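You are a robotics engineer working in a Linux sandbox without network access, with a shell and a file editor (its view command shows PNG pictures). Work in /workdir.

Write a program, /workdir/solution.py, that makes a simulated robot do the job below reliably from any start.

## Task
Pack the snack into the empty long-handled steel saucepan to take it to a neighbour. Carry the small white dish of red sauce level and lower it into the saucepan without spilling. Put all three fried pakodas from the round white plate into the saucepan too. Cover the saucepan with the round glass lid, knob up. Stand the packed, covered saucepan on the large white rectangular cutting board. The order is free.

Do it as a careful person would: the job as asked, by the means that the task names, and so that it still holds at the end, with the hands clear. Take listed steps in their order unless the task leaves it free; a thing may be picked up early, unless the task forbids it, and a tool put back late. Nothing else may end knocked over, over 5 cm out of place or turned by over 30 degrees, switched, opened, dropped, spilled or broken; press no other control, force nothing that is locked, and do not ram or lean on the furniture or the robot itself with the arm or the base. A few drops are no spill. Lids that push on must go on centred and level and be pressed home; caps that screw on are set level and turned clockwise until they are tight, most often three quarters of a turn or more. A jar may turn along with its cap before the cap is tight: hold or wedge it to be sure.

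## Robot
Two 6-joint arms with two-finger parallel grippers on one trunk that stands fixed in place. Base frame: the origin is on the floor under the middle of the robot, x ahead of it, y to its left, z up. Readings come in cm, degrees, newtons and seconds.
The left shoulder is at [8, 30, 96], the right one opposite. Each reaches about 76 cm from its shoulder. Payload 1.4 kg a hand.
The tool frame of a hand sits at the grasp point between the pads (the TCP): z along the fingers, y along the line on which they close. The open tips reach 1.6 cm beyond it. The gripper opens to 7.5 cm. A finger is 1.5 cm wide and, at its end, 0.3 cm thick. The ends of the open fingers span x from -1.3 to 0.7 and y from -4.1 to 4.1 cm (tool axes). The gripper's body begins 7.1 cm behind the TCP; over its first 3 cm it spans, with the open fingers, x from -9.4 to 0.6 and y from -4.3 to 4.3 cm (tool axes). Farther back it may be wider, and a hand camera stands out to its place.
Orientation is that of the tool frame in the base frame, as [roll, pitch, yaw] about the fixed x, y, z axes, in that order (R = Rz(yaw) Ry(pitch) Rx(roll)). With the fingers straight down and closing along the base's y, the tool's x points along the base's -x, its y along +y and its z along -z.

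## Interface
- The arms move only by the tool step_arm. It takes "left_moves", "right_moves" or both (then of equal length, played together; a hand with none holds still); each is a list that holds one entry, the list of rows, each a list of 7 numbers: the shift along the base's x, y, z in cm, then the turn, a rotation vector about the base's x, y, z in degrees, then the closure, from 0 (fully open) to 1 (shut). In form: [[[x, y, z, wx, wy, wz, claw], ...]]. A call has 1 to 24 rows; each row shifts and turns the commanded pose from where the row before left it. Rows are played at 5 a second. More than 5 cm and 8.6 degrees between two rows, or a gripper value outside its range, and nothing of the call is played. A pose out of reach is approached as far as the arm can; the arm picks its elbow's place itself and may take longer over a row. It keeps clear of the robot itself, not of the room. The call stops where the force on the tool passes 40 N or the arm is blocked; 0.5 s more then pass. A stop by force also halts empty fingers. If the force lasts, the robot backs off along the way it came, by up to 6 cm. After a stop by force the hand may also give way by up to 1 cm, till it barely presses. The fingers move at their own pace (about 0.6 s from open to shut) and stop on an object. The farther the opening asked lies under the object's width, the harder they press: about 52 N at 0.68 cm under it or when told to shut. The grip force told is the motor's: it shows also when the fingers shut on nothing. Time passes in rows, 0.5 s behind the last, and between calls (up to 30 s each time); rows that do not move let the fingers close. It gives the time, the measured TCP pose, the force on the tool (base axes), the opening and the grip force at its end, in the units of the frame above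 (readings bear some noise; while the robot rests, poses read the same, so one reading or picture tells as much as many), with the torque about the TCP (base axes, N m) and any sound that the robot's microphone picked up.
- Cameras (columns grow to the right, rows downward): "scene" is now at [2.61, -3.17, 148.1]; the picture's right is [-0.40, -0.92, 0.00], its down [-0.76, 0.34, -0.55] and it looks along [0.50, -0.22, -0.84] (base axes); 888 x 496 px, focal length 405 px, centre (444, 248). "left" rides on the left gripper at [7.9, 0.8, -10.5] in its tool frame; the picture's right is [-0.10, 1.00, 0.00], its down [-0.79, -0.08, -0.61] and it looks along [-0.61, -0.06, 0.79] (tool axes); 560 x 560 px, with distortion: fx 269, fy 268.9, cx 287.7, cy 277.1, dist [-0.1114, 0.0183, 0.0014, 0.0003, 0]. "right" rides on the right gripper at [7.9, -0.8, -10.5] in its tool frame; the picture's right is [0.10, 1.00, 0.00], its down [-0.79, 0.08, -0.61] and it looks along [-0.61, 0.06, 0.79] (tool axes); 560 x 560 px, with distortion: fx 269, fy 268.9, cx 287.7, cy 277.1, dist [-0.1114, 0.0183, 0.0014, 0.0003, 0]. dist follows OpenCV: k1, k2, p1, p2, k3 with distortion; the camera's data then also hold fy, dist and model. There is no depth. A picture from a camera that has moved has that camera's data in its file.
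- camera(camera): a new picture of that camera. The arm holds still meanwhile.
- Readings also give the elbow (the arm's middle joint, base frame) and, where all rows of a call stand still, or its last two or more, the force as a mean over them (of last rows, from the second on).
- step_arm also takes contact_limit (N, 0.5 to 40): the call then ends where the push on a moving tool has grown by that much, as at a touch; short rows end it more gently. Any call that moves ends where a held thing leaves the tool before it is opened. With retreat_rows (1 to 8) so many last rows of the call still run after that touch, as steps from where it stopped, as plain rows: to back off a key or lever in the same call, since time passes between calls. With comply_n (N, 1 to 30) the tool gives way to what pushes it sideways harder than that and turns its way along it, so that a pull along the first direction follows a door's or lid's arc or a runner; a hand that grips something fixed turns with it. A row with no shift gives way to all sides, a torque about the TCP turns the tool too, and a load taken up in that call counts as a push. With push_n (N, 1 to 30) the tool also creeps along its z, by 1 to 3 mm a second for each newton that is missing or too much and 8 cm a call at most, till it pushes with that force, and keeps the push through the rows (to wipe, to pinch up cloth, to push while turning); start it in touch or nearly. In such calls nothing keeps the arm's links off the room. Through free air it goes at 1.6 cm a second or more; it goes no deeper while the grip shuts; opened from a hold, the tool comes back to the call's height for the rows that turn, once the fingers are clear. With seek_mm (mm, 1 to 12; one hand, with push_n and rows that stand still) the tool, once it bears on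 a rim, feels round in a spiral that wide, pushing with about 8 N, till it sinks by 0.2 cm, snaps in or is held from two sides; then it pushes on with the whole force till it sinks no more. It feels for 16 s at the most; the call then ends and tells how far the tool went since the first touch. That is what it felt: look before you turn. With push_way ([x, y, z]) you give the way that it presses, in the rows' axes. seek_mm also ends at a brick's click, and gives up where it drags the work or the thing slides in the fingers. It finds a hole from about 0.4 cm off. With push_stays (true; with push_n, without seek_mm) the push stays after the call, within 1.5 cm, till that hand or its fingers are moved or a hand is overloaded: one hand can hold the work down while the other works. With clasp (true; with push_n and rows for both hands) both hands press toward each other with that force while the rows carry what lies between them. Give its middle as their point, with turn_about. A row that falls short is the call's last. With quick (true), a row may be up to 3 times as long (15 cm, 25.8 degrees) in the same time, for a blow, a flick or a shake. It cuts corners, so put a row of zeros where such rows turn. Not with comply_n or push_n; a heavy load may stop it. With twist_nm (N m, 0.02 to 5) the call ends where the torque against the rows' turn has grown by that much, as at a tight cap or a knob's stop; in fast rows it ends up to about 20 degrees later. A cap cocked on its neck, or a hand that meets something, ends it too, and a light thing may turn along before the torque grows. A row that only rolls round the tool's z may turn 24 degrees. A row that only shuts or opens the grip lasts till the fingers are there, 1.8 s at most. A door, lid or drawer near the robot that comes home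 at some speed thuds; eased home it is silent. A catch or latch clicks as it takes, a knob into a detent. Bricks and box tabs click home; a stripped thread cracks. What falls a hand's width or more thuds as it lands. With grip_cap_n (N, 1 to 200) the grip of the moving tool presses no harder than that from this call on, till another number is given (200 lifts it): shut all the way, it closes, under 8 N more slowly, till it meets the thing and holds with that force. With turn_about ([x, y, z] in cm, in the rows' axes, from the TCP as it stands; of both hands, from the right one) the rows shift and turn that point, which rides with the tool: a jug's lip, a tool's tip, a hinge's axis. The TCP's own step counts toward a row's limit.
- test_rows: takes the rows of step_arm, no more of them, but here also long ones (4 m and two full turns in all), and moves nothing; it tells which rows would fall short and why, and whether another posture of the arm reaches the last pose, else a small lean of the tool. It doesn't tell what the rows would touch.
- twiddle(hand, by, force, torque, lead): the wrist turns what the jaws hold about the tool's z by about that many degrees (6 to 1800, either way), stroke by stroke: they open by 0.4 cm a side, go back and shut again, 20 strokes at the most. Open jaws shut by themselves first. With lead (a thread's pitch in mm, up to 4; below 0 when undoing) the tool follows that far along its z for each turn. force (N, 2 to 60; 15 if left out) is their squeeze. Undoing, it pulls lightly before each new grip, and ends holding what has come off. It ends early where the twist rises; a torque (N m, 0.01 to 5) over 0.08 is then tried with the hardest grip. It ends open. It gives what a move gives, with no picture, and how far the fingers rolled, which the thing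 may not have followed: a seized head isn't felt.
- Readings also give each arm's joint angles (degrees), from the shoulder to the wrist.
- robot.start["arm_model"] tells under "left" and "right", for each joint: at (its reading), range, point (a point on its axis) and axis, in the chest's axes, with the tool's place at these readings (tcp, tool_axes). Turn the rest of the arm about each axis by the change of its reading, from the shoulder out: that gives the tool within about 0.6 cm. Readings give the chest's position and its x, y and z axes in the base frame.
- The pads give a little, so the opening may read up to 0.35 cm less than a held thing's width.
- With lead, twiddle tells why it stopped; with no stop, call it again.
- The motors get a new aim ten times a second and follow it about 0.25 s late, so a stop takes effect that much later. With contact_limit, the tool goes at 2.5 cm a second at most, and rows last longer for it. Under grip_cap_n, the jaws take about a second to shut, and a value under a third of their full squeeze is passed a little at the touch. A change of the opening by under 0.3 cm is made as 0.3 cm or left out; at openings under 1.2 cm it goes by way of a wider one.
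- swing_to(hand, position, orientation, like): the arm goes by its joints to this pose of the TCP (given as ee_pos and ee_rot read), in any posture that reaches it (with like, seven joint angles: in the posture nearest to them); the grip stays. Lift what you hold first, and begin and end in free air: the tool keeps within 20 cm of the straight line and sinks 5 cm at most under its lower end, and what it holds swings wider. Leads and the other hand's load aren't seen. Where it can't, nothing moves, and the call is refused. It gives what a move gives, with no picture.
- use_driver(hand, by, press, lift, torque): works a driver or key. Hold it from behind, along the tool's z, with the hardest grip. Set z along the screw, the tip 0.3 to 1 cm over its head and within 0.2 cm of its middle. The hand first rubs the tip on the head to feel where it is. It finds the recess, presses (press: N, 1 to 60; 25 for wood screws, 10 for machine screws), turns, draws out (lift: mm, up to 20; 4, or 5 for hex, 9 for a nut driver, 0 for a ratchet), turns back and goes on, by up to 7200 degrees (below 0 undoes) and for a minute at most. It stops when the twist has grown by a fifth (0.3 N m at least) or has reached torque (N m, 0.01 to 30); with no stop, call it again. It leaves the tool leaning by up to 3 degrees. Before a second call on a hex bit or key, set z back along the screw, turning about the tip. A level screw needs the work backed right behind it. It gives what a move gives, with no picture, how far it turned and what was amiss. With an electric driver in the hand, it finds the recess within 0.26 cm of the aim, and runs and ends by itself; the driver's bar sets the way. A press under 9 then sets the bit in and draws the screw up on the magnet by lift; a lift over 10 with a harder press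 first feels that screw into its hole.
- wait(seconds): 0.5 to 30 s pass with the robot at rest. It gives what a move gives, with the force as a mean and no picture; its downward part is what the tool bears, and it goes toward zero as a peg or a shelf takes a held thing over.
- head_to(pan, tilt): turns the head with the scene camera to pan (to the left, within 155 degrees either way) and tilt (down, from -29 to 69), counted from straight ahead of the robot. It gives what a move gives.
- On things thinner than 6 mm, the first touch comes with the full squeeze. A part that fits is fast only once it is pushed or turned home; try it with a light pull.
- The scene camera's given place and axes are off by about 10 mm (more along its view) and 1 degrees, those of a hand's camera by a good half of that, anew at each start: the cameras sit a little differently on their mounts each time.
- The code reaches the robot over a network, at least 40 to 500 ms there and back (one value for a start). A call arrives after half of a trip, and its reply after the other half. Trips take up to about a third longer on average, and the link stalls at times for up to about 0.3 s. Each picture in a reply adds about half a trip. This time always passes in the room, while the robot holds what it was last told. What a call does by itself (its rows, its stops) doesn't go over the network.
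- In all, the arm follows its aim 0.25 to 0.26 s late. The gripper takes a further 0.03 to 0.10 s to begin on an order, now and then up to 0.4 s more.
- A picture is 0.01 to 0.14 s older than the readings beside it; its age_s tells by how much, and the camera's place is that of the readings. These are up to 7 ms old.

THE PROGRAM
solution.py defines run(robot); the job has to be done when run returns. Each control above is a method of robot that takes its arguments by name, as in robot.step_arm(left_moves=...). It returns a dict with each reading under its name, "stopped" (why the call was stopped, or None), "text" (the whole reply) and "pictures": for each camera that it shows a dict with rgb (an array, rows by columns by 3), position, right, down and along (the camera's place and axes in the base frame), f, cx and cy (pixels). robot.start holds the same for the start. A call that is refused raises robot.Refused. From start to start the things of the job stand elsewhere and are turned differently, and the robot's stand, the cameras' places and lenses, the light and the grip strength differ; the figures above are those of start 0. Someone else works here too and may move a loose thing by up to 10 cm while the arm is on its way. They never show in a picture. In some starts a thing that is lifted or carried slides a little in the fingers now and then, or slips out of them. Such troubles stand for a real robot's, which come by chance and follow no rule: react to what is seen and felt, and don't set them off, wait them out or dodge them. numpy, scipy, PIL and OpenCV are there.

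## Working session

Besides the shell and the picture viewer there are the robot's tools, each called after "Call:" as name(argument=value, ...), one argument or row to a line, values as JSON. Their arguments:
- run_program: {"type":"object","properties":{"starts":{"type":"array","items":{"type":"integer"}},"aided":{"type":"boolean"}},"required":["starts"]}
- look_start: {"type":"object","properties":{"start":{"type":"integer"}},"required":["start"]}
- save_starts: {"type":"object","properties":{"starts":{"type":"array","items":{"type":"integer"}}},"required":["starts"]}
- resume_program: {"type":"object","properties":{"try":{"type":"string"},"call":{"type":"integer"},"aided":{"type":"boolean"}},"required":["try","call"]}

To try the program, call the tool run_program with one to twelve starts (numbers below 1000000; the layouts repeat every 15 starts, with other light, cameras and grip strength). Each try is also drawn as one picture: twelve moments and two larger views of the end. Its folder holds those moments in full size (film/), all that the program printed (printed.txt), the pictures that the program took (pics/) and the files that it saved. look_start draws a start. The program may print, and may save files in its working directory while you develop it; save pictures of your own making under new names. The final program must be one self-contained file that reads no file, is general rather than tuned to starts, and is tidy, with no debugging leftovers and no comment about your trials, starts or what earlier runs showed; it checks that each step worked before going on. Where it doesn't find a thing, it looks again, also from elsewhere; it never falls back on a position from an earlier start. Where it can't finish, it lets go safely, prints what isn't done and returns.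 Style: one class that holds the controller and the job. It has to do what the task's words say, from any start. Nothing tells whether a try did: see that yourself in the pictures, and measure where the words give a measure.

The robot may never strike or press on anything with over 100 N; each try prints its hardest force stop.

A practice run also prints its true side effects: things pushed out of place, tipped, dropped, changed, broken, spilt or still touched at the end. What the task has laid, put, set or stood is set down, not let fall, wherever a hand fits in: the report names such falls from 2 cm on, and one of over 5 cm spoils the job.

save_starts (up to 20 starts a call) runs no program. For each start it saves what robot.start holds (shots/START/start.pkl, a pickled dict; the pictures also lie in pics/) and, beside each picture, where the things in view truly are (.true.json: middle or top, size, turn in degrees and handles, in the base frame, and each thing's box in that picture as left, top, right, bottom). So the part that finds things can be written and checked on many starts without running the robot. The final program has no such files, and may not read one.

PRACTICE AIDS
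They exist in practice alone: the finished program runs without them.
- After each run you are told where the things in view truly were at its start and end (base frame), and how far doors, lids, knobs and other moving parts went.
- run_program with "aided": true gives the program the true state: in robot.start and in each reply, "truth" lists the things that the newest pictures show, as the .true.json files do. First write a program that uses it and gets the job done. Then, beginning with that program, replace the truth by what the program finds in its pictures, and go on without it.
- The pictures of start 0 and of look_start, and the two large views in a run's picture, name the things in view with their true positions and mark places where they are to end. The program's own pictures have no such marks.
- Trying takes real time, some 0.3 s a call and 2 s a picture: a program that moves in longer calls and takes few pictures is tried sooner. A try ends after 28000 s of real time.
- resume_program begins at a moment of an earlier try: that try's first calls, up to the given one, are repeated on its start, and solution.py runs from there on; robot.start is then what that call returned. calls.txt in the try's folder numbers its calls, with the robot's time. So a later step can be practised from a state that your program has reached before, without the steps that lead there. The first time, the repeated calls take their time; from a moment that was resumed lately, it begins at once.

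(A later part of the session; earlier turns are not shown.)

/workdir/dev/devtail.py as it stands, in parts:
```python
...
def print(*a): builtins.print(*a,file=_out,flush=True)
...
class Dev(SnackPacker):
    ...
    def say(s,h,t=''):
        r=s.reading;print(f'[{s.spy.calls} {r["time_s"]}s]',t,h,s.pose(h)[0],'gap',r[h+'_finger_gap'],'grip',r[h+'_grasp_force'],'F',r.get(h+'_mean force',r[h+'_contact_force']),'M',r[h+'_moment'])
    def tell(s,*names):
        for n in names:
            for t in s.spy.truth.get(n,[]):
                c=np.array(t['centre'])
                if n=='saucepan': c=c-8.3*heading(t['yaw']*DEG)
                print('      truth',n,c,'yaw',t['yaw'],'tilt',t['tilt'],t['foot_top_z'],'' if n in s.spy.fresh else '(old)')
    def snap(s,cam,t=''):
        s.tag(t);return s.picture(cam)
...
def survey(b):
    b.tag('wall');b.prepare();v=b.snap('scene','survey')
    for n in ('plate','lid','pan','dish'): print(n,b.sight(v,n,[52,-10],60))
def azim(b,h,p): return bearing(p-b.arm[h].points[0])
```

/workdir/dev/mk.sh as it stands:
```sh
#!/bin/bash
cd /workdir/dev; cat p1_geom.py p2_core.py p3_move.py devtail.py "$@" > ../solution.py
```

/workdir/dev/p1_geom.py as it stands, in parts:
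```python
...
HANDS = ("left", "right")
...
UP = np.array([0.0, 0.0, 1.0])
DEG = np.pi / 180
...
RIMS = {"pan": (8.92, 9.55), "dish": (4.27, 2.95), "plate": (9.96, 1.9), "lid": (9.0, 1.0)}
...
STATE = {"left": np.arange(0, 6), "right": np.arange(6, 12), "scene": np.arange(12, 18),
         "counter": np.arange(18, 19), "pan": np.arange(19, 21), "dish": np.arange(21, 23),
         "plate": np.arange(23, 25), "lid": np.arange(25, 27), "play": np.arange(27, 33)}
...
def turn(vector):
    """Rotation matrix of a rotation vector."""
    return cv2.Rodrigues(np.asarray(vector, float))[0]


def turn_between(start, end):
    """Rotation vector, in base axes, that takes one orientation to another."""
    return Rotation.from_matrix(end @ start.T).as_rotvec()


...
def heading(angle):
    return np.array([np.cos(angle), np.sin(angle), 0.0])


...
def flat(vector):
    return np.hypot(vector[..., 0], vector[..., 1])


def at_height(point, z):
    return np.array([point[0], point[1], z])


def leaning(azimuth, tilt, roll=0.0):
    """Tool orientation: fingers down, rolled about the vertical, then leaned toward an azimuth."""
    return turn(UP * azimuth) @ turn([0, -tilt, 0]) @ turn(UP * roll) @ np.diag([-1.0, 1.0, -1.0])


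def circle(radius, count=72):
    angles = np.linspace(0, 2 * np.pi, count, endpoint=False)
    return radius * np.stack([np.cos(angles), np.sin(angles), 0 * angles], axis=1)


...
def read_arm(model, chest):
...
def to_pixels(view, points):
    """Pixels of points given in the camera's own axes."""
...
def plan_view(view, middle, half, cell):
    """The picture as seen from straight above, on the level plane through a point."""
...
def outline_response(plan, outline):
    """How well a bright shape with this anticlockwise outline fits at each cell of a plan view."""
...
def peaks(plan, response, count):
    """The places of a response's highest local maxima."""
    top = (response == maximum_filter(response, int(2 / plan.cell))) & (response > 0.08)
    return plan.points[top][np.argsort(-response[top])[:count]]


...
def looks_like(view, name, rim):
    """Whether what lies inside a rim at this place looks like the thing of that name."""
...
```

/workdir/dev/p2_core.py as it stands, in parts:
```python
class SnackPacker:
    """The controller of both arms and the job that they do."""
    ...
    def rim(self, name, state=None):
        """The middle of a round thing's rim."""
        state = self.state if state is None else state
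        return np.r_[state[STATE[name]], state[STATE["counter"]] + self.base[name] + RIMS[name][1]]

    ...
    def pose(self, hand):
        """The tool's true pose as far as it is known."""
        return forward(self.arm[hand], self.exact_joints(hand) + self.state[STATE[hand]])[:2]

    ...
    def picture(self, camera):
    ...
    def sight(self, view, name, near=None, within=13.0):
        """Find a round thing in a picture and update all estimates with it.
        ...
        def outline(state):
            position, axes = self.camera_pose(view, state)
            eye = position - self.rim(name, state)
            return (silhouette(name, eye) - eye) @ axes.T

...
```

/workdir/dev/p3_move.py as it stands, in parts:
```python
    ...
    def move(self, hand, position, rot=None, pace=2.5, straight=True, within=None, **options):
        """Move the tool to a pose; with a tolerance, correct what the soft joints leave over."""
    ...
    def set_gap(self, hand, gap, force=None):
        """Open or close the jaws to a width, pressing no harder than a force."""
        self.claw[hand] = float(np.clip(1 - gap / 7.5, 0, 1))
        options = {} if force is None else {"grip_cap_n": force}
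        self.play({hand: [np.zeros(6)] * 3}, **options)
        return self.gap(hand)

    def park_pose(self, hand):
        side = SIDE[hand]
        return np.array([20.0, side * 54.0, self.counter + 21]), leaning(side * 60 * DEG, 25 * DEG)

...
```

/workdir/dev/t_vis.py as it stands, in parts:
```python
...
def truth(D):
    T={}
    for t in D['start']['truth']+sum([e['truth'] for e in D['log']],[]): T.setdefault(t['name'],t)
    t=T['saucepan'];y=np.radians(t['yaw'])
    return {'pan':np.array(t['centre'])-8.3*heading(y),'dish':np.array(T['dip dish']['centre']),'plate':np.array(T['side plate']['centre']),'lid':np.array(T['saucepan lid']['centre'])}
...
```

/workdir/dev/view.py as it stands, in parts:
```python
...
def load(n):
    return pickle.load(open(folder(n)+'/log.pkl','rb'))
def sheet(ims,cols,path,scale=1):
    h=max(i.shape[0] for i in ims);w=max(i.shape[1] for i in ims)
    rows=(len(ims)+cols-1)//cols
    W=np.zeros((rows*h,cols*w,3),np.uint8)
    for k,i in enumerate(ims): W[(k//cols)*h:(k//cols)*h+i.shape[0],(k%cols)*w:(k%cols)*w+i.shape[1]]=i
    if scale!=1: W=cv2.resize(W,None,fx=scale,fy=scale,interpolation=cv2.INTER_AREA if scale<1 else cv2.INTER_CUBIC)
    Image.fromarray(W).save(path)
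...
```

```bash
cd /workdir/dev; cat > t_clear.py <<'EOF'
exec(open('p1_geom.py').read())
def hand_points(gap,side=1):
    pts=[];lab=[]
    zs=np.r_[np.arange(1.6,-4.61,-0.62),-5.5,-6.4]
    far=np.interp(-zs,[-1.6,0,1.8,2.8,3.6,4.6],[-0.9,-2.4,-4.1,-5.3,-6.6,-9.4]);th=np.interp(-zs,[-1.6,0,2,4,5,6.5],[.3,.65,1.35,2.2,2.6,2.7])
    for z,f,t in zip(zs,far,th):
        for x in np.linspace(0.7,f,int((0.7-f)/0.7)+2):
            tt=t if z<-4.5 else np.interp(x,[f,f/2],[min(t,.6),t])
            for s in(1,-1):
                pts+= [[x,s*(gap/2+tt),z],[x,s*gap/2,z]];lab+=['finger']*2
    for x in np.linspace(-9.4,.6,15):
        for y in np.linspace(-4.3,4.3,13): pts.append([x,y,-7.1]);lab.append('body')
    for x in np.arange(-1,8,.7): pts.append([x,0,-11.5]);lab.append('stalk')
    cam=np.array([[-0.10,1,0],[-0.79,-0.08,-0.61],[-0.61,-0.06,0.79]])
    for a in(-1.2,0,1.2):
        for b in(-1.2,0,1.2):
            for c in(0,-1.2,-2.4): pts.append(np.array([7.9,.8,-10.5])+np.array([a,b,c])@cam);lab.append('cam')
    return np.array(pts)*[1,side,1],np.array(lab)
def dist(p,top=96.6):
    r=flat(p); a=np.abs(r-8.45)-.45; h=p[...,2]-top
    return np.where((a<0)&(h<0),np.maximum(h,-9),np.hypot(np.maximum(a,0),np.maximum(h,0)))
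np.set_printoptions(precision=1,suppress=True,linewidth=200)
if __name__=='__main__':
  P,lab=hand_points(1.2)
  g=np.array([[x,y,0] for x in np.arange(-3.5,3.6,.25) for y in np.arange(-3.5,3.6,.25) if np.hypot(x,y)<3.5])
  for phi in (0,5,10,15,20):
   for th in (0,10,15,20,25,30,35,40,45,50,55):
    rot=turn([-phi*DEG,0,0])@leaning(0,th*DEG)
    pin=np.array([0,4.0,90.4-1.0]); corner=np.array([.7 if th>0 else -.1,0,1.6])
    tcp=pin-rot@corner+[-.3*np.sign(th),0,0]
    pts=tcp+P@rot.T
    d=dist(pts+g[:,None]);c=np.minimum(d.min(1),3.75-flat(g)+.3);k=c.argmax()
    print(phi,th,g[k,:2],round(c[k],2),{l:round(d[k][lab==l].min(),1) for l in set(lab)}, P[d[k].argmin()])
EOF
python3 t_clear.py
```

```text
0 0 [-3.2 -1.2] -1.0 {np.str_('cam'): np.float64(5.5), np.str_('stalk'): np.float64(5.9), np.str_('body'): np.float64(1.5), np.str_('finger'): np.float64(-1.0)} [-9.4  3.  -4.6]
0 10 [-2.5 -2.2] 0.69 {np.str_('cam'): np.float64(4.8), np.str_('stalk'): np.float64(5.0), np.str_('body'): np.float64(1.5), np.str_('finger'): np.float64(0.7)} [-9.4  3.  -4.6]
0 15 [-1.5 -2.2] 1.35 {np.str_('cam'): np.float64(4.1), np.str_('stalk'): np.float64(4.4), np.str_('body'): np.float64(1.5), np.str_('finger'): np.float64(1.3)} [-8.7  3.  -4.6]
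0 20 [ 0.2 -2.2] 1.59 {np.str_('cam'): np.float64(2.8), np.str_('stalk'): np.float64(3.4), np.str_('body'): np.float64(1.6), np.str_('finger'): np.float64(1.6)} [-7.4  3.  -4.6]
0 25 [ 1.  -2.2] 1.49 {np.str_('cam'): np.float64(2.3), np.str_('stalk'): np.float64(2.6), np.str_('body'): np.float64(1.5), np.str_('finger'): np.float64(2.0)} [ 0.6  4.3 -7.1]
0 30 [ 1.5 -2.2] 1.28 {np.str_('cam'): np.float64(2.0), np.str_('stalk'): np.float64(1.9), np.str_('body'): np.float64(1.3), np.str_('finger'): np.float64(2.2)} [ 0.6  4.3 -7.1]
0 35 [ 1.5 -2.5] 1.12 {np.str_('cam'): np.float64(2.5), np.str_('stalk'): np.float64(1.5), np.str_('body'): np.float64(1.1), np.str_('finger'): np.float64(2.1)} [ 0.6  4.3 -7.1]
0 40 [ 1.5 -2.8] 0.92 {np.str_('cam'): np.float64(3.1), np.str_('stalk'): np.float64(1.2), np.str_('body'): np.float64(1.0), np.str_('finger'): np.float64(2.0)} [ 0.6  4.3 -7.1]
0 45 [ 1.8 -2.8] 0.77 {np.str_('cam'): np.float64(3.3), np.str_('stalk'): np.float64(0.8), np.str_('body'): np.float64(0.8), np.str_('finger'): np.float64(1.8)} [ 0.6  4.3 -7.1]
0 50 [ 1.8 -3. ] 0.58 {np.str_('cam'): np.float64(3.6), np.str_('stalk'): np.float64(0.6), np.str_('body'): np.float64(0.6), np.str_('finger'): np.float64(1.7)} [  1.8   0.  -11.5]
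0 55 [ 2.  -2.8] 0.28 {np.str_('cam'): np.float64(3.5), np.str_('stalk'): np.float64(0.4), np.str_('body'): np.float64(0.3), np.str_('finger'): np.float64(1.4)} [ 0.6  4.3 -7.1]
5 0 [-3.2 -1.2] -1.29 {np.str_('cam'): np.float64(5.7), np.str_('stalk'): np.float64(5.9), np.str_('body'): np.float64(1.1), np.str_('finger'): np.float64(-1.3)} [-8.7  3.  -4.6]
5 10 [-3.  -1.8] 0.36 {np.str_('cam'): np.float64(5.3), np.str_('stalk'): np.float64(5.1), np.str_('body'): np.float64(1.0), np.str_('finger'): np.float64(0.4)} [-9.4  3.  -4.6]
5 15 [-1.2 -2.8] 0.96 {np.str_('cam'): np.float64(3.9), np.str_('stalk'): np.float64(4.3), np.str_('body'): np.float64(1.1), np.str_('finger'): np.float64(1.0)} [-8.7  3.  -4.6]
5 20 [ 0.2 -2.8] 1.25 {np.str_('cam'): np.float64(2.8), np.str_('stalk'): np.float64(3.4), np.str_('body'): np.float64(1.3), np.str_('finger'): np.float64(1.2)} [-7.4  3.  -4.6]
5 25 [ 1.5 -2.5] 1.13 {np.str_('cam'): np.float64(1.9), np.str_('stalk'): np.float64(2.4), np.str_('body'): np.float64(1.1), np.str_('finger'): np.float64(1.4)} [ 0.6  4.3 -7.1]
5 30 [ 1.2 -2.8] 0.97 {np.str_('cam'): np.float64(2.3), np.str_('stalk'): np.float64(2.0), np.str_('body'): np.float64(1.0), np.str_('finger'): np.float64(2.0)} [ 0.6  4.3 -7.1]
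5 35 [ 2.  -2.5] 0.83 {np.str_('cam'): np.float64(2.1), np.str_('stalk'): np.float64(1.3), np.str_('body'): np.float64(0.8), np.str_('finger'): np.float64(1.9)} [ 0.6  4.3 -7.1]
5 40 [ 1.5 -3. ] 0.7 {np.str_('cam'): np.float64(3.1), np.str_('stalk'): np.float64(1.2), np.str_('body'): np.float64(0.7), np.str_('finger'): np.float64(1.8)} [ 0.6  4.3 -7.1]
5 45 [ 1.8 -3. ] 0.56 {np.str_('cam'): np.float64(3.3), np.str_('stalk'): np.float64(0.8), np.str_('body'): np.float64(0.6), np.str_('finger'): np.float64(1.6)} [ 0.6  4.3 -7.1]
5 50 [ 1.8 -3. ] 0.26 {np.str_('cam'): np.float64(3.6), np.str_('stalk'): np.float64(0.6), np.str_('body'): np.float64(0.3), np.str_('finger'): np.float64(1.3)} [ 0.6  4.3 -7.1]
5 55 [ 0.2 -3.2] -2.46 {np.str_('cam'): np.float64(5.2), np.str_('stalk'): np.float64(1.8), np.str_('body'): np.float64(-2.5), np.str_('finger'): np.float64(0.0)} [ 0.6  3.6 -7.1]
10 0 [-3.2 -1.2] -1.62 {np.str_('cam'): np.float64(5.8), np.str_('stalk'): np.float64(5.7), np.str_('body'): np.float64(0.6), np.str_('finger'): np.float64(-1.6)} [-8.1  3.  -4.6]
10 10 [-2.8 -2. ] -0.1 {np.str_('cam'): np.float64(5.2), np.str_('stalk'): np.float64(5.0), np.str_('body'): np.float64(0.5), np.str_('finger'): np.float64(-0.1)} [-8.7  3.  -4.6]
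10 15 [-1.  -3.2] 0.57 {np.str_('cam'): np.float64(3.8), np.str_('stalk'): np.float64(4.1), np.str_('body'): np.float64(0.8), np.str_('finger'): np.float64(0.6)} [-8.7  3.  -4.6]
10 20 [ 0.  -3.2] 0.8 {np.str_('cam'): np.float64(3.0), np.str_('stalk'): np.float64(3.4), np.str_('body'): np.float64(0.9), np.str_('finger'): np.float64(1.0)} [ 0.6  4.3 -7.1]
10 25 [ 1.2 -3. ] 0.8 {np.str_('cam'): np.float64(2.2), np.str_('stalk'): np.float64(2.4), np.str_('body'): np.float64(0.9), np.str_('finger'): np.float64(1.0)} [ 0.6  4.3 -7.1]
10 30 [ 1.5 -3. ] 0.7 {np.str_('cam'): np.float64(2.1), np.str_('stalk'): np.float64(1.9), np.str_('body'): np.float64(0.8), np.str_('finger'): np.float64(1.5)} [ 0.6  4.3 -7.1]
10 35 [ 1.8 -3. ] 0.58 {np.str_('cam'): np.float64(2.4), np.str_('stalk'): np.float64(1.4), np.str_('body'): np.float64(0.7), np.str_('finger'): np.float64(1.8)} [ 0.6  4.3 -7.1]
10 40 [ 1.8 -3. ] 0.42 {np.str_('cam'): np.float64(2.9), np.str_('stalk'): np.float64(1.1), np.str_('body'): np.float64(0.4), np.str_('finger'): np.float64(1.5)} [ 0.6  4.3 -7.1]
10 45 [ 1.8 -3. ] 0.17 {np.str_('cam'): np.float64(3.3), np.str_('stalk'): np.float64(0.8), np.str_('body'): np.float64(0.2), np.str_('finger'): np.float64(1.3)} [ 0.6  4.3 -7.1]
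10 50 [ 0.2 -3.2] -2.24 {np.str_('cam'): np.float64(5.1), np.str_('stalk'): np.float64(1.8), np.str_('body'): np.float64(-2.2), np.str_('finger'): np.float64(0.1)} [ 0.6  3.6 -7.1]
10 55 [ 0.5 -3.2] -2.83 {np.str_('cam'): np.float64(5.0), np.str_('stalk'): np.float64(1.6), np.str_('body'): np.float64(-2.8), np.str_('finger'): np.float64(0.0)} [ 0.6  3.6 -7.1]
15 0 [-3.2 -1.2] -2.0 {np.str_('cam'): np.float64(5.9), np.str_('stalk'): np.float64(5.5), np.str_('body'): np.float64(0.3), np.str_('finger'): np.float64(-2.0)} [ 0.7  3.  -4.6]
15 10 [-2.5 -2.2] -0.62 {np.str_('cam'): np.float64(5.0), np.str_('stalk'): np.float64(4.8), np.str_('body'): np.float64(0.1), np.str_('finger'): np.float64(-0.6)} [-8.1  3.  -4.6]
15 15 [-2.  -2.5] 0.01 {np.str_('cam'): np.float64(4.8), np.str_('stalk'): np.float64(4.3), np.str_('body'): np.float64(0.0), np.str_('finger'): np.float64(0.0)} [-8.1  3.  -4.6]
15 20 [ 0.2 -3.2] 0.31 {np.str_('cam'): np.float64(2.9), np.str_('stalk'): np.float64(3.2), np.str_('body'): np.float64(0.4), np.str_('finger'): np.float64(0.3)} [-7.4  3.  -4.6]
15 25 [ 1.2 -3.2] 0.51 {np.str_('cam'): np.float64(2.2), np.str_('stalk'): np.float64(2.3), np.str_('body'): np.float64(0.6), np.str_('finger'): np.float64(0.5)} [-6.7  3.  -4.6]
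15 30 [ 1.2 -3.2] 0.38 {np.str_('cam'): np.float64(2.4), np.str_('stalk'): np.float64(1.9), np.str_('body'): np.float64(0.4), np.str_('finger'): np.float64(1.0)} [ 0.6  4.3 -7.1]
15 35 [ 1.8 -3. ] 0.18 {np.str_('cam'): np.float64(2.5), np.str_('stalk'): np.float64(1.3), np.str_('body'): np.float64(0.2), np.str_('finger'): np.float64(1.1)} [ 0.6  4.3 -7.1]
15 40 [-0.2 -3.2] -1.63 {np.str_('cam'): np.float64(4.9), np.str_('stalk'): np.float64(2.3), np.str_('body'): np.float64(-1.6), np.str_('finger'): np.float64(0.1)} [ 0.6  3.6 -7.1]
15 45 [ 0.2 -3.2] -2.12 {np.str_('cam'): np.float64(4.8), np.str_('stalk'): np.float64(1.9), np.str_('body'): np.float64(-2.1), np.str_('finger'): np.float64(0.1)} [ 0.6  3.6 -7.1]
15 50 [ 0.5 -3.2] -2.65 {np.str_('cam'): np.float64(4.9), np.str_('stalk'): np.float64(1.7), np.str_('body'): np.float64(-2.7), np.str_('finger'): np.float64(0.1)} [ 0.6  3.6 -7.1]
15 55 [ 0.8 -3.2] -3.23 {np.str_('cam'): np.float64(4.7), np.str_('stalk'): np.float64(1.5), np.str_('body'): np.float64(-3.2), np.str_('finger'): np.float64(0.0)} [ 0.6  3.6 -7.1]
20 0 [-3.  -1.8] -2.41 {np.str_('cam'): np.float64(5.7), np.str_('stalk'): np.float64(5.1), np.str_('body'): np.float64(-0.3), np.str_('finger'): np.float64(-2.4)} [ 0.7  3.  -4.6]
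20 10 [-2.2 -2.5] -1.18 {np.str_('cam'): np.float64(4.9), np.str_('stalk'): np.float64(4.5), np.str_('body'): np.float64(-0.4), np.str_('finger'): np.float64(-1.2)} [-7.4  3.  -4.6]
20 15 [-1.8 -3. ] -0.58 {np.str_('cam'): np.float64(4.5), np.str_('stalk'): np.float64(4.0), np.str_('body'): np.float64(-0.6), np.str_('finger'): np.float64(-0.5)} [-0.1  4.3 -7.1]
20 20 [ 0.8 -3.2] -0.38 {np.str_('cam'): np.float64(2.5), np.str_('stalk'): np.float64(2.9), np.str_('body'): np.float64(0.0), np.str_('finger'): np.float64(-0.4)} [-6.7  3.  -4.6]
20 25 [ 1.2 -3.2] -0.02 {np.str_('cam'): np.float64(2.3), np.str_('stalk'): np.float64(2.3), np.str_('body'): np.float64(0.0), np.str_('finger'): np.float64(-0.0)} [-6.7  3.  -4.6]
20 30 [-0.5 -3.2] -1.3 {np.str_('cam'): np.float64(4.2), np.str_('stalk'): np.float64(2.7), np.str_('body'): np.float64(-1.3), np.str_('finger'): np.float64(0.1)} [ 0.6  3.6 -7.1]
20 35 [-0.2 -3.2] -1.67 {np.str_('cam'): np.float64(4.5), np.str_('stalk'): np.float64(2.4), np.str_('body'): np.float64(-1.7), np.str_('finger'): np.float64(0.0)} [ 0.6  3.6 -7.1]
20 40 [ 0.2 -3.2] -2.1 {np.str_('cam'): np.float64(4.5), np.str_('stalk'): np.float64(2.0), np.str_('body'): np.float64(-2.1), np.str_('finger'): np.float64(0.1)} [ 0.6  3.6 -7.1]
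20 45 [ 0.5 -3.2] -2.58 {np.str_('cam'): np.float64(4.6), np.str_('stalk'): np.float64(1.7), np.str_('body'): np.float64(-2.6), np.str_('finger'): np.float64(0.1)} [ 0.6  3.6 -7.1]
20 50 [ 0.8 -3.2] -3.1 {np.str_('cam'): np.float64(4.7), np.str_('stalk'): np.float64(1.5), np.str_('body'): np.float64(-3.1), np.str_('finger'): np.float64(0.0)} [ 0.6  3.6 -7.1]
20 55 [ 1.  -3.2] -3.66 {np.str_('cam'): np.float64(4.5), np.str_('stalk'): np.float64(1.4), np.str_('body'): np.float64(-3.7), np.str_('finger'): np.float64(0.0)} [ 0.6  3.6 -7.1]
```

```bash
cd /workdir/dev; cat > t_arm.py <<'EOF'
exec(open('p1_geom.py').read())
import pickle,json
np.set_printoptions(precision=2,suppress=True,linewidth=200)
s=pickle.load(open('../shots/0/start.pkl','rb'))
for h in HANDS:
    a=read_arm(s['arm_model'][h],np.array(s['chest position']))
    print(h,a.at/DEG,'\n',a.limits.T/DEG,'\n',np.c_[a.points,a.axes],a.tcp,'\n',a.tool)
for k in range(15):
    T=json.load(open(f'../shots/{k}/pics/000_scene.true.json'))['things']
    for c in ('left','right'): T+=json.load(open(f'../shots/{k}/pics/000_{c}.true.json'))['things']
    g={t['name']:t for t in T};pk=np.array([t['centre'] for t in T if t['name']=='pakoda'])
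    p=g['saucepan'];c=np.array(p['centre'])-8.3*heading(p['yaw']*DEG)
    d=np.array(g['dip dish']['centre']) if 'dip dish' in g else np.zeros(3)
    f=lambda n:np.array(g[n].get('centre',g[n].get('top')))[:2] if n in g else None
    print(k,'pan',c[:2],p['yaw'],'L %.0f R %.0f'%(flat(c-[8,30,0]),flat(c-[8,-30,0])),'dish',d[:2],'L %.0f'%flat(d-[8,30,0]),'plate',f('side plate'),'lid',f('saucepan lid'),'board',f('board'),g['board']['yaw'],'edge',g['top drawer']['handles'][0][0] if 'top drawer' in g else None)
EOF
python3 t_arm.py
```

```text
left [  0.34   7.74 118.16  53.65  89.56  -0.2 ] 
 [[-148.  -88.    2.  -88.    2. -118.]
 [ 173.  118.  175.   88.  178.  118.]] 
 [[  6.03  30.02  91.91   0.     0.    -1.  ]
 [  8.03  30.01  96.     0.01   1.     0.  ]
 [ 11.59  29.98 122.16   0.01   1.     0.  ]
 [ 34.95  29.84 112.65   0.01   1.     0.  ]
 [ 38.96  29.82 105.28   1.    -0.01   0.01]
 [ 35.03  29.82 101.72  -0.01   0.01   1.  ]] [30.74 29.76 88.59] 
 [[-1.    0.01  0.01]
 [ 0.01  1.   -0.01]
 [-0.01 -0.01 -1.  ]]
right [ -0.27   7.9  118.33  53.49  89.66  -0.19] 
 [[-148.  -88.    2.  -88.    2. -118.]
 [ 173.  118.  175.   88.  178.  118.]] 
 [[  6.03 -29.98  91.91   0.     0.     1.  ]
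 [  8.03 -29.99  96.     0.     1.     0.  ]
 [ 11.66 -30.   122.15   0.     1.     0.  ]
 [ 34.97 -30.11 112.51   0.     1.     0.  ]
 [ 38.95 -30.13 105.13  -1.     0.    -0.  ]
 [ 35.02 -30.09 101.58   0.     0.01  -1.  ]] [ 30.68 -30.01  88.46] 
 [[-1.    0.    0.  ]
 [ 0.    1.    0.01]
 [-0.    0.01 -1.  ]]
0 pan [45.42 -7.16] 172.0 L 53 R 44 dish [62.  4.] L 60 plate [51.5 21.3] lid [ 45.6 -46.4] board [ 72.  -25.1] -90.0 edge 35.7
1 pan [ 45.97 -15.78] -175.0 L 59 R 41 dish [62. -1.] L 62 plate [51.5 16.3] lid [ 44.5 -49.5] board [ 72.  -30.1] -90.0 edge 35.7
2 pan [50.08  2.85] -101.0 L 50 R 53 dish [67.  9.] L 63 plate [56.5 26.3] lid [ 51.  -45.1] board [ 77.  -20.1] -90.0 edge 40.7
3 pan [44.54 -7.47] -163.0 L 52 R 43 dish [62.  4.] L 60 plate [51.5 21.3] lid [ 44.2 -48.5] board [ 72.  -25.1] -90.0 edge 35.7
4 pan [ 42. -10.] 0.0 L 52 R 39 dish [57. -1.] L 58 plate [46.5 16.3] lid [ 39.6 -44.8] board [ 67.  -30.1] -90.0 edge None
5 pan [47. -5.] 0.0 L 52 R 46 dish [62.  4.] L 60 plate [51.5 21.3] lid [ 43.8 -36.3] board [ 72.  -25.1] -90.0 edge 35.7
6 pan [ 42. -10.] 0.0 L 52 R 39 dish [57. -1.] L 58 plate [46.5 16.3] lid [ 41.7 -55.3] board [ 67.  -30.1] -90.0 edge 30.7
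7 pan [ 47. -10.] 0.0 L 56 R 44 dish [62. -1.] L 62 plate [51.5 16.3] lid [ 45.  -50.6] board [ 72.  -30.1] -90.0 edge 35.7
8 pan [47. -5.] 0.0 L 52 R 46 dish [68.4 10.1] L 64 plate [51.5 21.3] lid [ 45.7 -47.8] board [ 72.  -25.1] -90.0 edge 35.7
9 pan [46.49 -8.89] 178.0 L 55 R 44 dish [62.  4.] L 60 plate [51.5 21.3] lid [ 45.6 -34.1] board [ 72.  -25.1] -90.0 edge 35.7
10 pan [47.  0.] 0.0 L 49 R 49 dish [62.  9.] L 58 plate [51.5 26.3] lid [ 49.6 -51.8] board [ 72.  -20.1] -90.0 edge 35.7
11 pan [47.  5.] 0.0 L 46 R 52 dish [62. 14.] L 56 plate [51.5 31.3] lid [ 48.5 -41.4] board [ 72.  -15.1] -90.0 edge 35.7
12 pan [44.72 -8.27] -168.0 L 53 R 43 dish [62. -1.] L 62 plate [51.5 16.3] lid [ 48.1 -43.3] board [ 72.  -30.1] -90.0 edge 35.7
13 pan [46.68 -3.48] 176.0 L 51 R 47 dish [68.6 12.2] L 63 plate [51.5 26.3] lid [ 45.6 -38.3] board [ 72.  -20.1] -90.0 edge 35.7
14 pan [44.69 -7.05] 150.0 L 52 R 43 dish [70.8 15.4] L 64 plate [51.5 26.3] lid [ 44.7 -33.7] board [ 72.  -20.1] -90.0 edge 35.7
```

```bash
cd /workdir/dev; cat > t_clear2.py <<'EOF'
exec(open('t_clear.py').read().split("if __name__")[0])
def margin(tcp,rot):
    w=tcp-rot@np.array([4.25,0,16.7]); out=w*[1,1,0]; r=flat(out); out=out/r[...,None]
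    z=rot[...,2];pitch=np.arctan2((z*out).sum(-1),-z[...,2])
    a,h=r-2-7.37*np.sin(pitch),w[...,2]-96+7.37*np.cos(pitch);d=np.hypot(a,h)
    fore=np.arctan2(h,a)-np.arccos(np.clip((25.2**2+d*d-26.4**2)/(2*25.2*d),-1,1))
    j4=fore-(pitch-np.pi/2)-13.76*DEG
    ax=out*np.cos(pitch)[...,None]+UP*np.sin(pitch)[...,None]
    roll=np.arccos(np.clip(-(rot[...,0]*ax).sum(-1),-1,1))
    return (d<50.9)&(j4<83*DEG)&(roll<112*DEG)
if __name__=='__main__':
  P,lab=hand_points(4.0)
  keep=(P[:,2]<-1)|(P[:,0]>.6);P=P[keep]
  prm=np.array([(az,t,r) for az in range(-75,76,15) for t in (0,7,14,21,28,35,42,50) for r in range(-180,180,15) if t or not az])
  Rs=np.array([leaning(az*DEG,t*DEG,(r-az)*DEG) for az,t,r in prm])
  for rad,zc in ((5.3,89.2),(5.3,90.0),(4.3,89.2)):
    print('radius',rad,'centre z',zc)
    res={}
    for a in range(0,181,20):
        c=rad*heading(a*DEG)+[0,0,zc];tcp=c-Rs@np.array([-.3,0,.7])
        cl=dist(tcp[:,None]+np.einsum('nij,pj->npi',Rs,P)).min(1)
        for D in (44,48,52,56,60,64):
            ok=margin(tcp+[D+2,0,0],Rs)
            k=np.where(ok,cl,-9).argmax();res.setdefault(D,[]).append(f'{cl[k] if ok[k] else -9:4.1f}({prm[k][0]},{prm[k][1]},{prm[k][2]})'.ljust(18))
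    for D in res: print(D,''.join(res[D]))
EOF
python3 t_clear2.py
```

```text
radius 5.3 centre z 89.2
44  0.1(-30,35,-90)   0.3(-15,50,-105)  0.6(0,50,-105)    0.7(15,14,-105)   0.9(45,14,-90)    0.9(75,14,-75)    0.7(75,14,-45)    0.5(75,21,-15)   -0.9(75,7,-15)     0.1(0,0,0)       
48  0.1(-30,35,-90)   0.3(-15,50,-105)  0.6(0,50,-105)    0.7(15,14,-105)   0.9(45,14,-90)    0.9(75,14,-75)    0.7(75,14,-45)    0.5(75,21,-15)   -0.9(75,7,-15)     0.1(0,0,0)       
52  0.1(-30,35,-90)   0.3(-15,50,-105)  0.6(0,50,-105)    0.7(15,14,-105)   0.7(45,21,-90)    0.6(60,28,-60)    0.4(60,28,-30)    0.3(75,42,0)     -3.2(60,21,0)     -3.7(0,14,0)      
56  0.1(-30,35,-90)   0.3(-15,50,-105)  0.6(0,50,-105)    0.6(15,42,-90)    0.6(45,35,-75)    0.6(60,50,-45)    0.3(60,50,-15)   -4.0(45,28,-15)   -4.9(0,21,-15)    -5.1(0,21,0)      
60 -0.4(-30,50,-105)  0.3(-15,50,-105)  0.6(0,50,-105)    0.6(15,42,-90)    0.5(45,50,-60)    0.3(45,50,-45)   -4.8(45,50,0)     -5.3(30,35,-15)   -5.6(15,28,-15)   -5.4(0,28,0)      
64 -7.0(-15,50,-105)  0.3(-15,50,-105)  0.6(0,50,-105)    0.5(15,50,-90)    0.1(30,50,-75)   -1.4(30,50,-30)   -5.9(30,50,-15)   -5.9(15,42,-15)   -6.1(0,35,-15)    -6.1(-15,35,0)    
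radius 5.3 centre z 90.0
44  0.3(-30,35,-60)   0.3(-15,50,-105)  0.6(0,50,-105)    0.7(15,14,-105)   0.9(45,14,-90)    0.9(75,14,-75)    0.7(75,14,-45)    0.5(75,21,-15)   -0.1(75,7,-15)     0.2(0,0,0)       
48  0.3(-30,35,-60)   0.3(-15,50,-105)  0.6(0,50,-105)    0.7(15,14,-105)   0.9(45,14,-90)    0.9(75,14,-75)    0.7(75,14,-45)    0.5(75,21,-15)   -0.1(75,7,-15)    -1.7(-75,14,-15)  
52  0.3(-30,35,-60)   0.3(-15,50,-105)  0.6(0,50,-105)    0.7(15,21,-105)   0.7(45,21,-90)    0.6(60,28,-60)    0.4(60,28,-30)    0.1(60,21,-15)   -2.4(60,21,0)     -2.9(0,14,0)      
56  0.2(-30,50,-105)  0.3(-15,50,-105)  0.6(0,50,-105)    0.6(15,42,-90)    0.6(45,35,-75)    0.6(60,50,-45)    0.3(60,50,-15)   -3.2(45,28,-15)   -4.1(0,21,-15)    -4.3(0,21,0)      
60  0.2(-30,50,-105)  0.3(-15,50,-105)  0.6(0,50,-105)    0.6(15,42,-90)    0.5(45,50,-75)    0.3(45,50,-30)   -4.0(45,50,0)     -4.5(30,35,-15)   -4.8(15,28,-15)   -4.6(0,28,0)      
64 -6.2(-15,50,-105)  0.3(-15,50,-105)  0.6(0,50,-105)    0.5(15,50,-90)    0.1(30,50,-75)   -0.6(30,50,-30)   -5.1(30,50,-15)   -5.1(15,42,-15)   -5.3(0,35,-15)    -5.4(0,35,0)      
radius 4.3 centre z 89.2
44  0.8(-45,28,-105)  1.0(-30,35,-90)   1.0(-15,35,-75)   1.0(0,28,-75)     1.1(15,7,-90)     1.0(45,35,-15)    1.0(60,28,-15)    1.1(75,7,-30)     0.8(75,14,0)      0.9(0,0,0)       
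48  0.8(-45,28,-105)  1.0(-30,35,-90)   1.0(-15,35,-75)   1.0(0,28,-75)     1.1(15,7,-90)     1.0(45,35,-15)    1.0(60,28,-15)    1.0(75,28,0)      0.8(75,14,0)      0.5(-75,7,-15)   
52  0.8(-45,28,-105)  1.0(-30,35,-90)   1.0(-15,35,-75)   1.0(0,28,-75)     1.0(30,35,-30)    1.0(45,35,-15)    1.0(60,28,-15)    0.5(60,28,0)     -1.6(60,28,15)    -1.0(-45,14,-15)  
56  0.5(-45,42,-105)  1.0(-30,35,-90)   1.0(-15,35,-75)   1.0(0,28,-75)     1.0(30,35,-30)    0.8(30,28,-45)    0.7(45,35,-15)   -1.8(60,42,15)    -3.2(0,21,-15)    -3.4(0,21,0)      
60 -0.4(-45,50,-105)  0.4(-30,42,-105)  0.7(-15,42,-75)   0.9(0,42,-60)     0.9(15,42,-45)    0.6(30,42,-30)   -2.1(45,50,0)     -4.0(30,35,0)     -4.2(0,28,-15)    -4.3(0,28,0)      
64 -5.6(-15,50,-90)  -4.5(-15,50,-90)   0.1(-15,50,-90)   0.2(0,50,-60)     0.2(15,50,-45)    0.3(30,50,-30)   -4.3(15,42,-15)   -5.4(0,42,-15)    -5.4(15,42,0)     -5.5(0,42,0)      
```

```bash
cd /workdir/dev; cat >> devtail.py <<'EOF'
def pinch(rim,radius,az,s,theta,phi,depth,ahead=0.3):
    rot=turn(UP*az)@turn([-s*phi,0,0])@leaning(0,theta)
    point=rim+radius*heading(az+s*np.pi/2)-UP*depth-ahead*heading(az)
    return point-rot@[0.7,0,1.6],rot
def tr(b,n):
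    t=b.spy.truth[n][0];c=np.array(t['centre'])
    if n=='saucepan': c=c-8.3*heading(t['yaw']*DEG)
    return c
EOF
cat > e5.py <<'EOF'
def main(b):
    L,R='left','right';survey(b)
    # dish
    h=L;c=b.rim('dish');az=azim(b,h,c)
    b.move(h,c+[0,0,12]-8*heading(az),leaning(az,35*DEG),straight=False,pace=4)
    print(b.sight(b.snap(h,'dish far'),'dish'));b.tell('dip dish')
    for th,phi,d,F in ((35,12,1.0,60),(35,5,1.0,60),(35,20,1.0,60),(35,12,1.3,60),(35,12,0.7,60),(35,12,1.0,15)):
        c=b.rim('dish');az=azim(b,h,c)+20*DEG
        p,rot=pinch(c,3.9,az,1,th*DEG,phi*DEG,d)
        b.set_gap(h,2.5)
        b.move(h,p+[0,0,4],rot,within=.3)
        c=b.sight(b.snap(h,'dish near'),'dish');print('---',th,phi,d,F,'seen',c);b.tell('dip dish')
        p,rot=pinch(c,3.9,az,1,th*DEG,phi*DEG,d)
        b.move(h,p,rot,pace=1,within=.15);b.say(h,'at');b.snap(h,'at')
        b.set_gap(h,0,F);b.set_gap(h,0);b.say(h,'shut');b.tell('dip dish')
        p,r2=b.pose(h)
        b.move(h,p+[0,0,2.5],rot,pace=.6,within=.4);b.snap(h,f'up {th} {phi} {d}');b.say(h,'up');b.tell('dip dish');print('rot err',turn_between(rot,b.pose(h)[1])/DEG)
        b.move(h,p,rot,pace=.6);b.say(h,'down');b.set_gap(h,2.5);b.move(h,p+[0,0,4],rot,pace=1)
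    b.move(h,p+[0,0,12]-10*heading(az),leaning(az,35*DEG));b.move(h,*b.park_pose(h),straight=False,pace=4)
    # pan
    h=R;c=b.rim('pan');az=azim(b,h,c)
    b.move(h,c+[0,0,10]-6*heading(az),leaning(az,30*DEG),straight=False,pace=4)
    print(b.sight(b.snap(h,'pan far'),'pan'));b.tell('saucepan')
    for th,phi,d in ((50,10,3),(50,0,3),(50,10,2),(25,10,3.5),(60,10,2.5)):
        c=b.rim('pan');az=azim(b,h,c)-10*DEG
        p,rot=pinch(c,8.1,az,-1,th*DEG,phi*DEG,d,0)
        b.set_gap(h,4.5,60)
        b.move(h,p+[0,0,d+2],rot,within=.3)
        c=b.sight(b.snap(h,'pan near'),'pan');print('---',th,phi,d,'seen',c);b.tell('saucepan')
        if c is None: c=b.rim('pan')
        p,rot=pinch(c,8.1,az,-1,th*DEG,phi*DEG,d,0)
        b.move(h,p,rot,pace=1,within=.2);b.say(h,'at')
        b.set_gap(h,0);b.set_gap(h,0);b.say(h,'shut');b.tell('saucepan')
        p,r2=b.pose(h)
        b.move(h,p+[0,0,3],rot,pace=.6,within=.4);b.snap(h,f'up {th} {phi} {d}');b.snap('scene','up');b.say(h,'up');b.tell('saucepan');print('rot err',turn_between(rot,b.pose(h)[1])/DEG)
        b.move(h,p,rot,pace=.6,within=.4);b.say(h,'down');b.set_gap(h,4.5);b.move(h,p+[0,0,d+2],rot,pace=1)
    # handle
    b.set_gap(h,4.5)
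    c=tr(b,'saucepan');hd=b.spy.truth['saucepan'][0]['yaw']*DEG
    p=at_height(c+12.5*heading(hd),95.3);rot=leaning(hd-np.pi,25*DEG)
    b.move(h,p+[0,0,7],rot,within=.3);b.snap(h,'handle');b.move(h,p,rot,within=.3);b.set_gap(h,0);b.say(h,'handle');b.tell('saucepan')
    b.move(h,p+[0,0,3],rot,pace=.6,within=.4);b.snap(h,'handle up');b.snap('scene','up');b.say(h,'up');b.tell('saucepan')
    b.move(h,p,rot,pace=.6,within=.4);b.set_gap(h,7.5);b.move(h,p+[0,0,7],rot)
EOF
./mk.sh e5.py
```

```text
(no output)
```

Call:
run_program(
  starts=[0],
  aided=true,
)

```text
start 0: the program ran to its end; ended at 62 s after 40 calls; force stops 0; side effects: none; picture: runs/008_start0/film.png
truly, at the start (base frame, cm): dip dish middle [62.0, 4.0, 88.5], turned -90.0 degrees; saucepan middle [37.2, -6.0, 91.9], turned 172.0 degrees; pakoda middle [49.0, 25.3, 88.9], turned -90.0 degrees; pakoda middle [49.0, 17.3, 88.8], turned -90.0 degrees; pakoda middle [55.5, 21.3, 88.9], turned -90.0 degrees; saucepan lid middle [45.6, -46.4, 89.9], turned -20.0 degrees; board top [72.0, -25.1, 88.1], turned -90.0 degrees; side plate middle [51.5, 21.3, 88.0], turned -90.0 degrees; top drawer middle [60.2, -17.0, 75.2], slid to 0.0 (shut 0.0, open 47.5); plastic board middle [72.0, -25.1, 87.5], turned -90.0 degrees; second drawer middle [60.2, -17.0, 61.4], slid to 0.0 (shut 0.0, open 47.5)
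truly, at the end (base frame, cm): dip dish middle [62.7, 3.7, 88.5], turned -86.0 degrees; saucepan middle [37.2, -6.0, 91.9], turned 172.0 degrees; pakoda middle [49.0, 17.3, 88.8], turned -90.0 degrees; pakoda middle [55.5, 21.3, 88.9], turned -90.0 degrees; saucepan lid middle [45.6, -46.4, 89.9], turned -20.0 degrees; board top [72.0, -25.1, 88.1], turned -90.0 degrees; side plate middle [51.5, 21.3, 88.0], turned -90.0 degrees; kitchen scale tare button middle [83.4, -4.4, 88.9], slid to -0.0 (shut 0.0, open 0.2); top drawer middle [60.2, -17.0, 75.2], slid to 0.0 (shut 0.0, open 47.5); kitchen scale middle [92.0, 1.1, 87.9], turned -90.0 degrees; bottle of washing-up liquid middle [89.0, 25.0, 99.4], turned -90.0 degrees; plastic board middle [72.0, -25.1, 87.5], turned -90.0 degrees; lid middle [89.0, 25.0, 110.9], turned -90.0 degrees; second drawer middle [60.2, -17.0, 61.4], slid to 0.0 (shut 0.0, open 47.5); egg middle [96.5, -17.4, 89.8], turned 150.0 degrees
truly, parts that move: top drawer slides from 0 (shut) to 475 (open) mm: 0 at the start, 0 to 0 on the way, 0 at the end; second drawer slides from 0 (shut) to 475 (open) mm: 0 at the start, 0 to 0 on the way, 0 at the end; kitchen scale tare button slides from 0 (shut) to 2 (open) mm: -0 at the start, -0 to -0 on the way, -0 at the end
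EXC
```

```bash
cd /workdir; cat runs/008*/out.txt
```

```text
plate [51.15 20.08 88.64]
lid [ 45.09 -47.34  87.76]
pan [44.8  -8.09 96.29]
dish [61.58  2.87 89.69]
[61.65  3.24 90.02]
      truth dip dish [62.   4.  88.5] yaw -90.0 tilt 0 [87.0, 90.0] 
--- 35 12 1.0 60 seen [61.77  3.59 89.88]
      truth dip dish [62.   4.  88.5] yaw -90.0 tilt 0 [87.0, 90.0] 
[28 43.8s] at left [61.62  8.   90.59] gap 2.5 grip 0.0 F [5.2, -1.9, 0.6] M [0.03, 0.08, 0.07]
[31 46.8s] shut left [61.59  7.9  90.65] gap 0.29 grip 51.9 F [1.38, -0.68, -0.07] M [-0.03, -0.02, 0.01]
      truth dip dish [62.1  4.1 88.5] yaw -89.0 tilt 0 [87.0, 90.0] 
[34 51.5s] up left [61.6   8.02 93.27] gap 0.29 grip 51.5 F [-7.9, 3.0, -2.6] M [0.01, -0.06, -0.01]
      truth dip dish [62.2  4.4 91.1] yaw -88.0 tilt 2 [89.4, 92.8] 
rot err [ 0.33  0.02 -0.02]
[35 54.5s] down left [62.11  7.66 90.96] gap 0.19 grip 52.1 F [8.4, -2.7, 2.2] M [-0.02, 0.13, 0.0]
--- 35 5 1.0 60 seen None
      truth dip dish [62.7  3.7 88.5] yaw -86.0 tilt 0 [87.0, 90.0] 
Traceback (most recent call last):
  File "solution.py", line 609, in run
    try: main(b)
         ~~~~^^^
  File "solution.py", line 636, in main
    p,rot=pinch(c,3.9,az,1,th*DEG,phi*DEG,d)
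          ~~~~~^^^^^^^^^^^^^^^^^^^^^^^^^^^^^
  File "solution.py", line 618, in pinch
    point=rim+radius*heading(az+s*np.pi/2)-UP*depth-ahead*heading(az)
          ~~~^~~~~~~~~~~~~~~~~~~~~~~~~~~~~
TypeError: unsupported operand type(s) for +: 'NoneType' and 'float'
```

```bash
cd /workdir/dev; python3 view.py 8;python3 view.py 8 "[9,10,11,12,13]" 3 1
```

```text
[(0, 'l', 'wall'), (1, 'r', 'wall'), (2, 'l', 'wall'), (3, 'r', 'wall'), (4, 'l', 'wall'), (5, 'r', 'wall'), (6, 'l', 'wall'), (7, 'r', 'wall'), (8, 's', 'survey'), (9, 'l', 'dish far'), (10, 'l', 'dish near'), (11, 'l', 'at'), (12, 'l', 'up 35 12 1.0'), (13, 'l', 'dish near')]
```

View /workdir/pics/v.png

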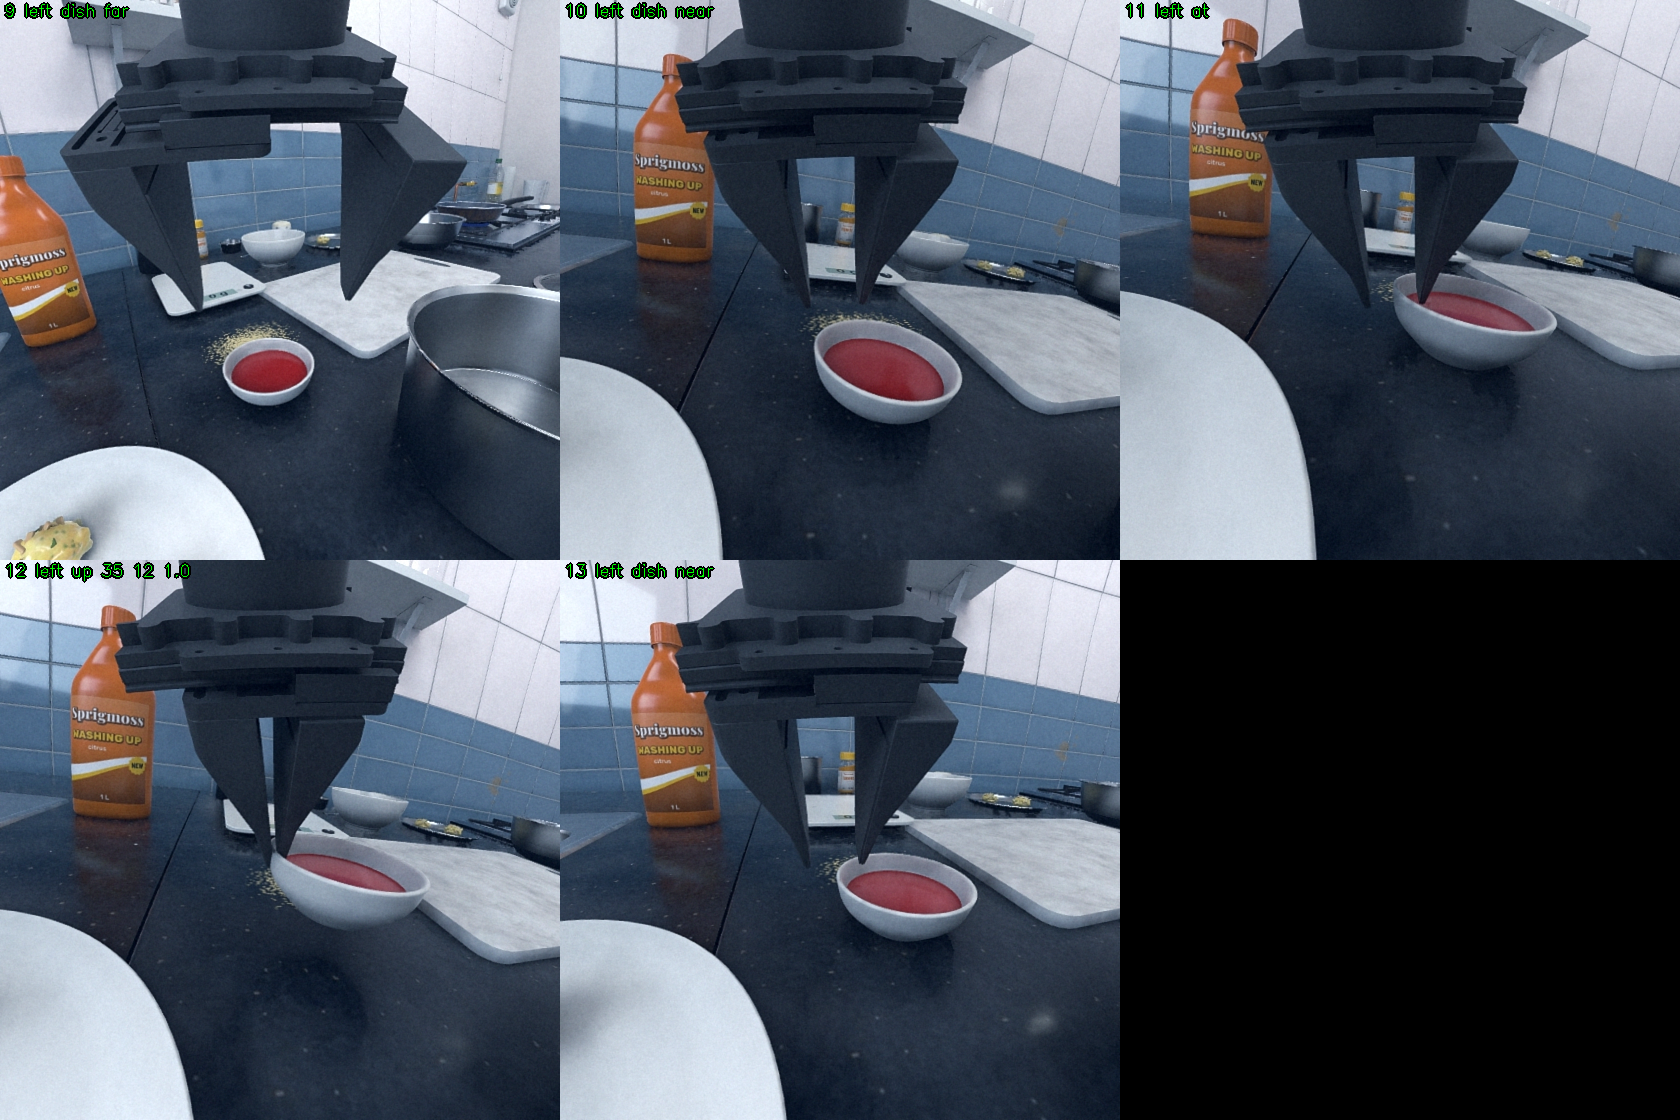

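```bash
cd /workdir/dev; cat > off.py <<'EOF'
import view as V,glob,os,sys
_src=''.join(open(f'/workdir/dev/{f}').read() for f in sorted(os.listdir('/workdir/dev')) if f[0]=='p' and f[1].isdigit() and f.endswith('.py'))
exec(_src)
np.set_printoptions(precision=2,suppress=True,linewidth=200)
class Fake:
    def camera(s,camera): return {'pictures':{camera:s.pic}}
def at(D,i):
    r=Fake();r.start=D['start'];b=SnackPacker(r);b.mount=D['mount'];e=D['log'][i]
    b.reading=e['read'];b.state=e['state'].copy();b.cov=e['cov'].copy();b.base=dict(e['base']);r.pic=e['pic']
    for k,v in e.get('extra',{}).items(): setattr(b,k,v)
    return b,b.picture(e['cam'])
def truth(D,i,n): return [t for t in D['log'][i]['truth'] or [] if t['name']==n]
def draw(v,curves,S=1,im=None):
    im=cv2.resize(v.rgb,None,fx=S,fy=S,interpolation=cv2.INTER_CUBIC) if im is None else im
    for c,col in zip(curves,[(0,255,0),(255,0,255),(0,255,255),(255,255,0)]*9):
        for p in c: cv2.circle(im,tuple(int(x) for x in np.clip((p+.5)*S,-999,9999)),1,col,-1)
    return im if v.camera=='scene' else np.ascontiguousarray(im[::-1,::-1])
EOF
cat > t1.py <<'EOF'
exec(open('off.py').read())
D=V.load(8);b,v=at(D,13)
name='dish';radius=RIMS[name][0];middle=b.rim(name)
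plan = plan_view(v, middle, 13 + radius + 2, 0.25)
response = np.max([outline_response(plan, circle(radius * scale, 144)) for scale in (0.92, 0.96, 1.0, 1.04, 1.08)], axis=0)
for p in peaks(plan,response,8): print(p,looks_like(v,name,p))
print(b.sight(v,'dish'))
EOF
python3 t1.py
```

```text
[61.9  -7.96 89.82] False
[62.4  -8.96 89.82] False
[63.9   2.54 89.82] True
[67.15  0.04 89.82] False
[62.65  3.29 89.82] True
[55.9  16.04 89.82] False
[70.65  4.04 89.82] False
[76.65 -9.21 89.82] False
None
```

```bash
cd /workdir/dev; cat > t1.py <<'EOF'
exec(open('off.py').read())
D=V.load(8);ims=[]
_f=fit_outline
def fit_outline(view,outline,*a,**k):
    r=_f(view,outline,*a,**k);print('  ',r.state[STATE['dish']],round(r.support,2),round(r.match,2));curves.append(to_pixels(view,outline(r.state)));return r
for i in (10,11,12,13):
    curves=[];b,v=at(D,i);print(b.sight(v,'dish'),truth(D,i,'dip dish')[0]['centre'])
    v.rgb=np.where(v.hidden[...,None],v.rgb//2+np.uint8([0,60,0]),v.rgb)
    ims.append(draw(v,curves,3)[700:1400,600:1400])
V.sheet(ims,2,'/workdir/pics/v.png')
EOF
python3 t1.py
```

```text
   [61.66  3.69] 0.96 0.96
   [61.67  3.56] 0.99 0.99
[61.77  3.59 89.88] [62.0, 4.0, 88.5]
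None [62.0, 4.0, 88.5]
None [62.2, 4.4, 91.1]
   [64.56  2.06] 0.32 0.33
   [63.04  3.41] 0.25 0.25
None [62.7, 3.7, 88.5]
```

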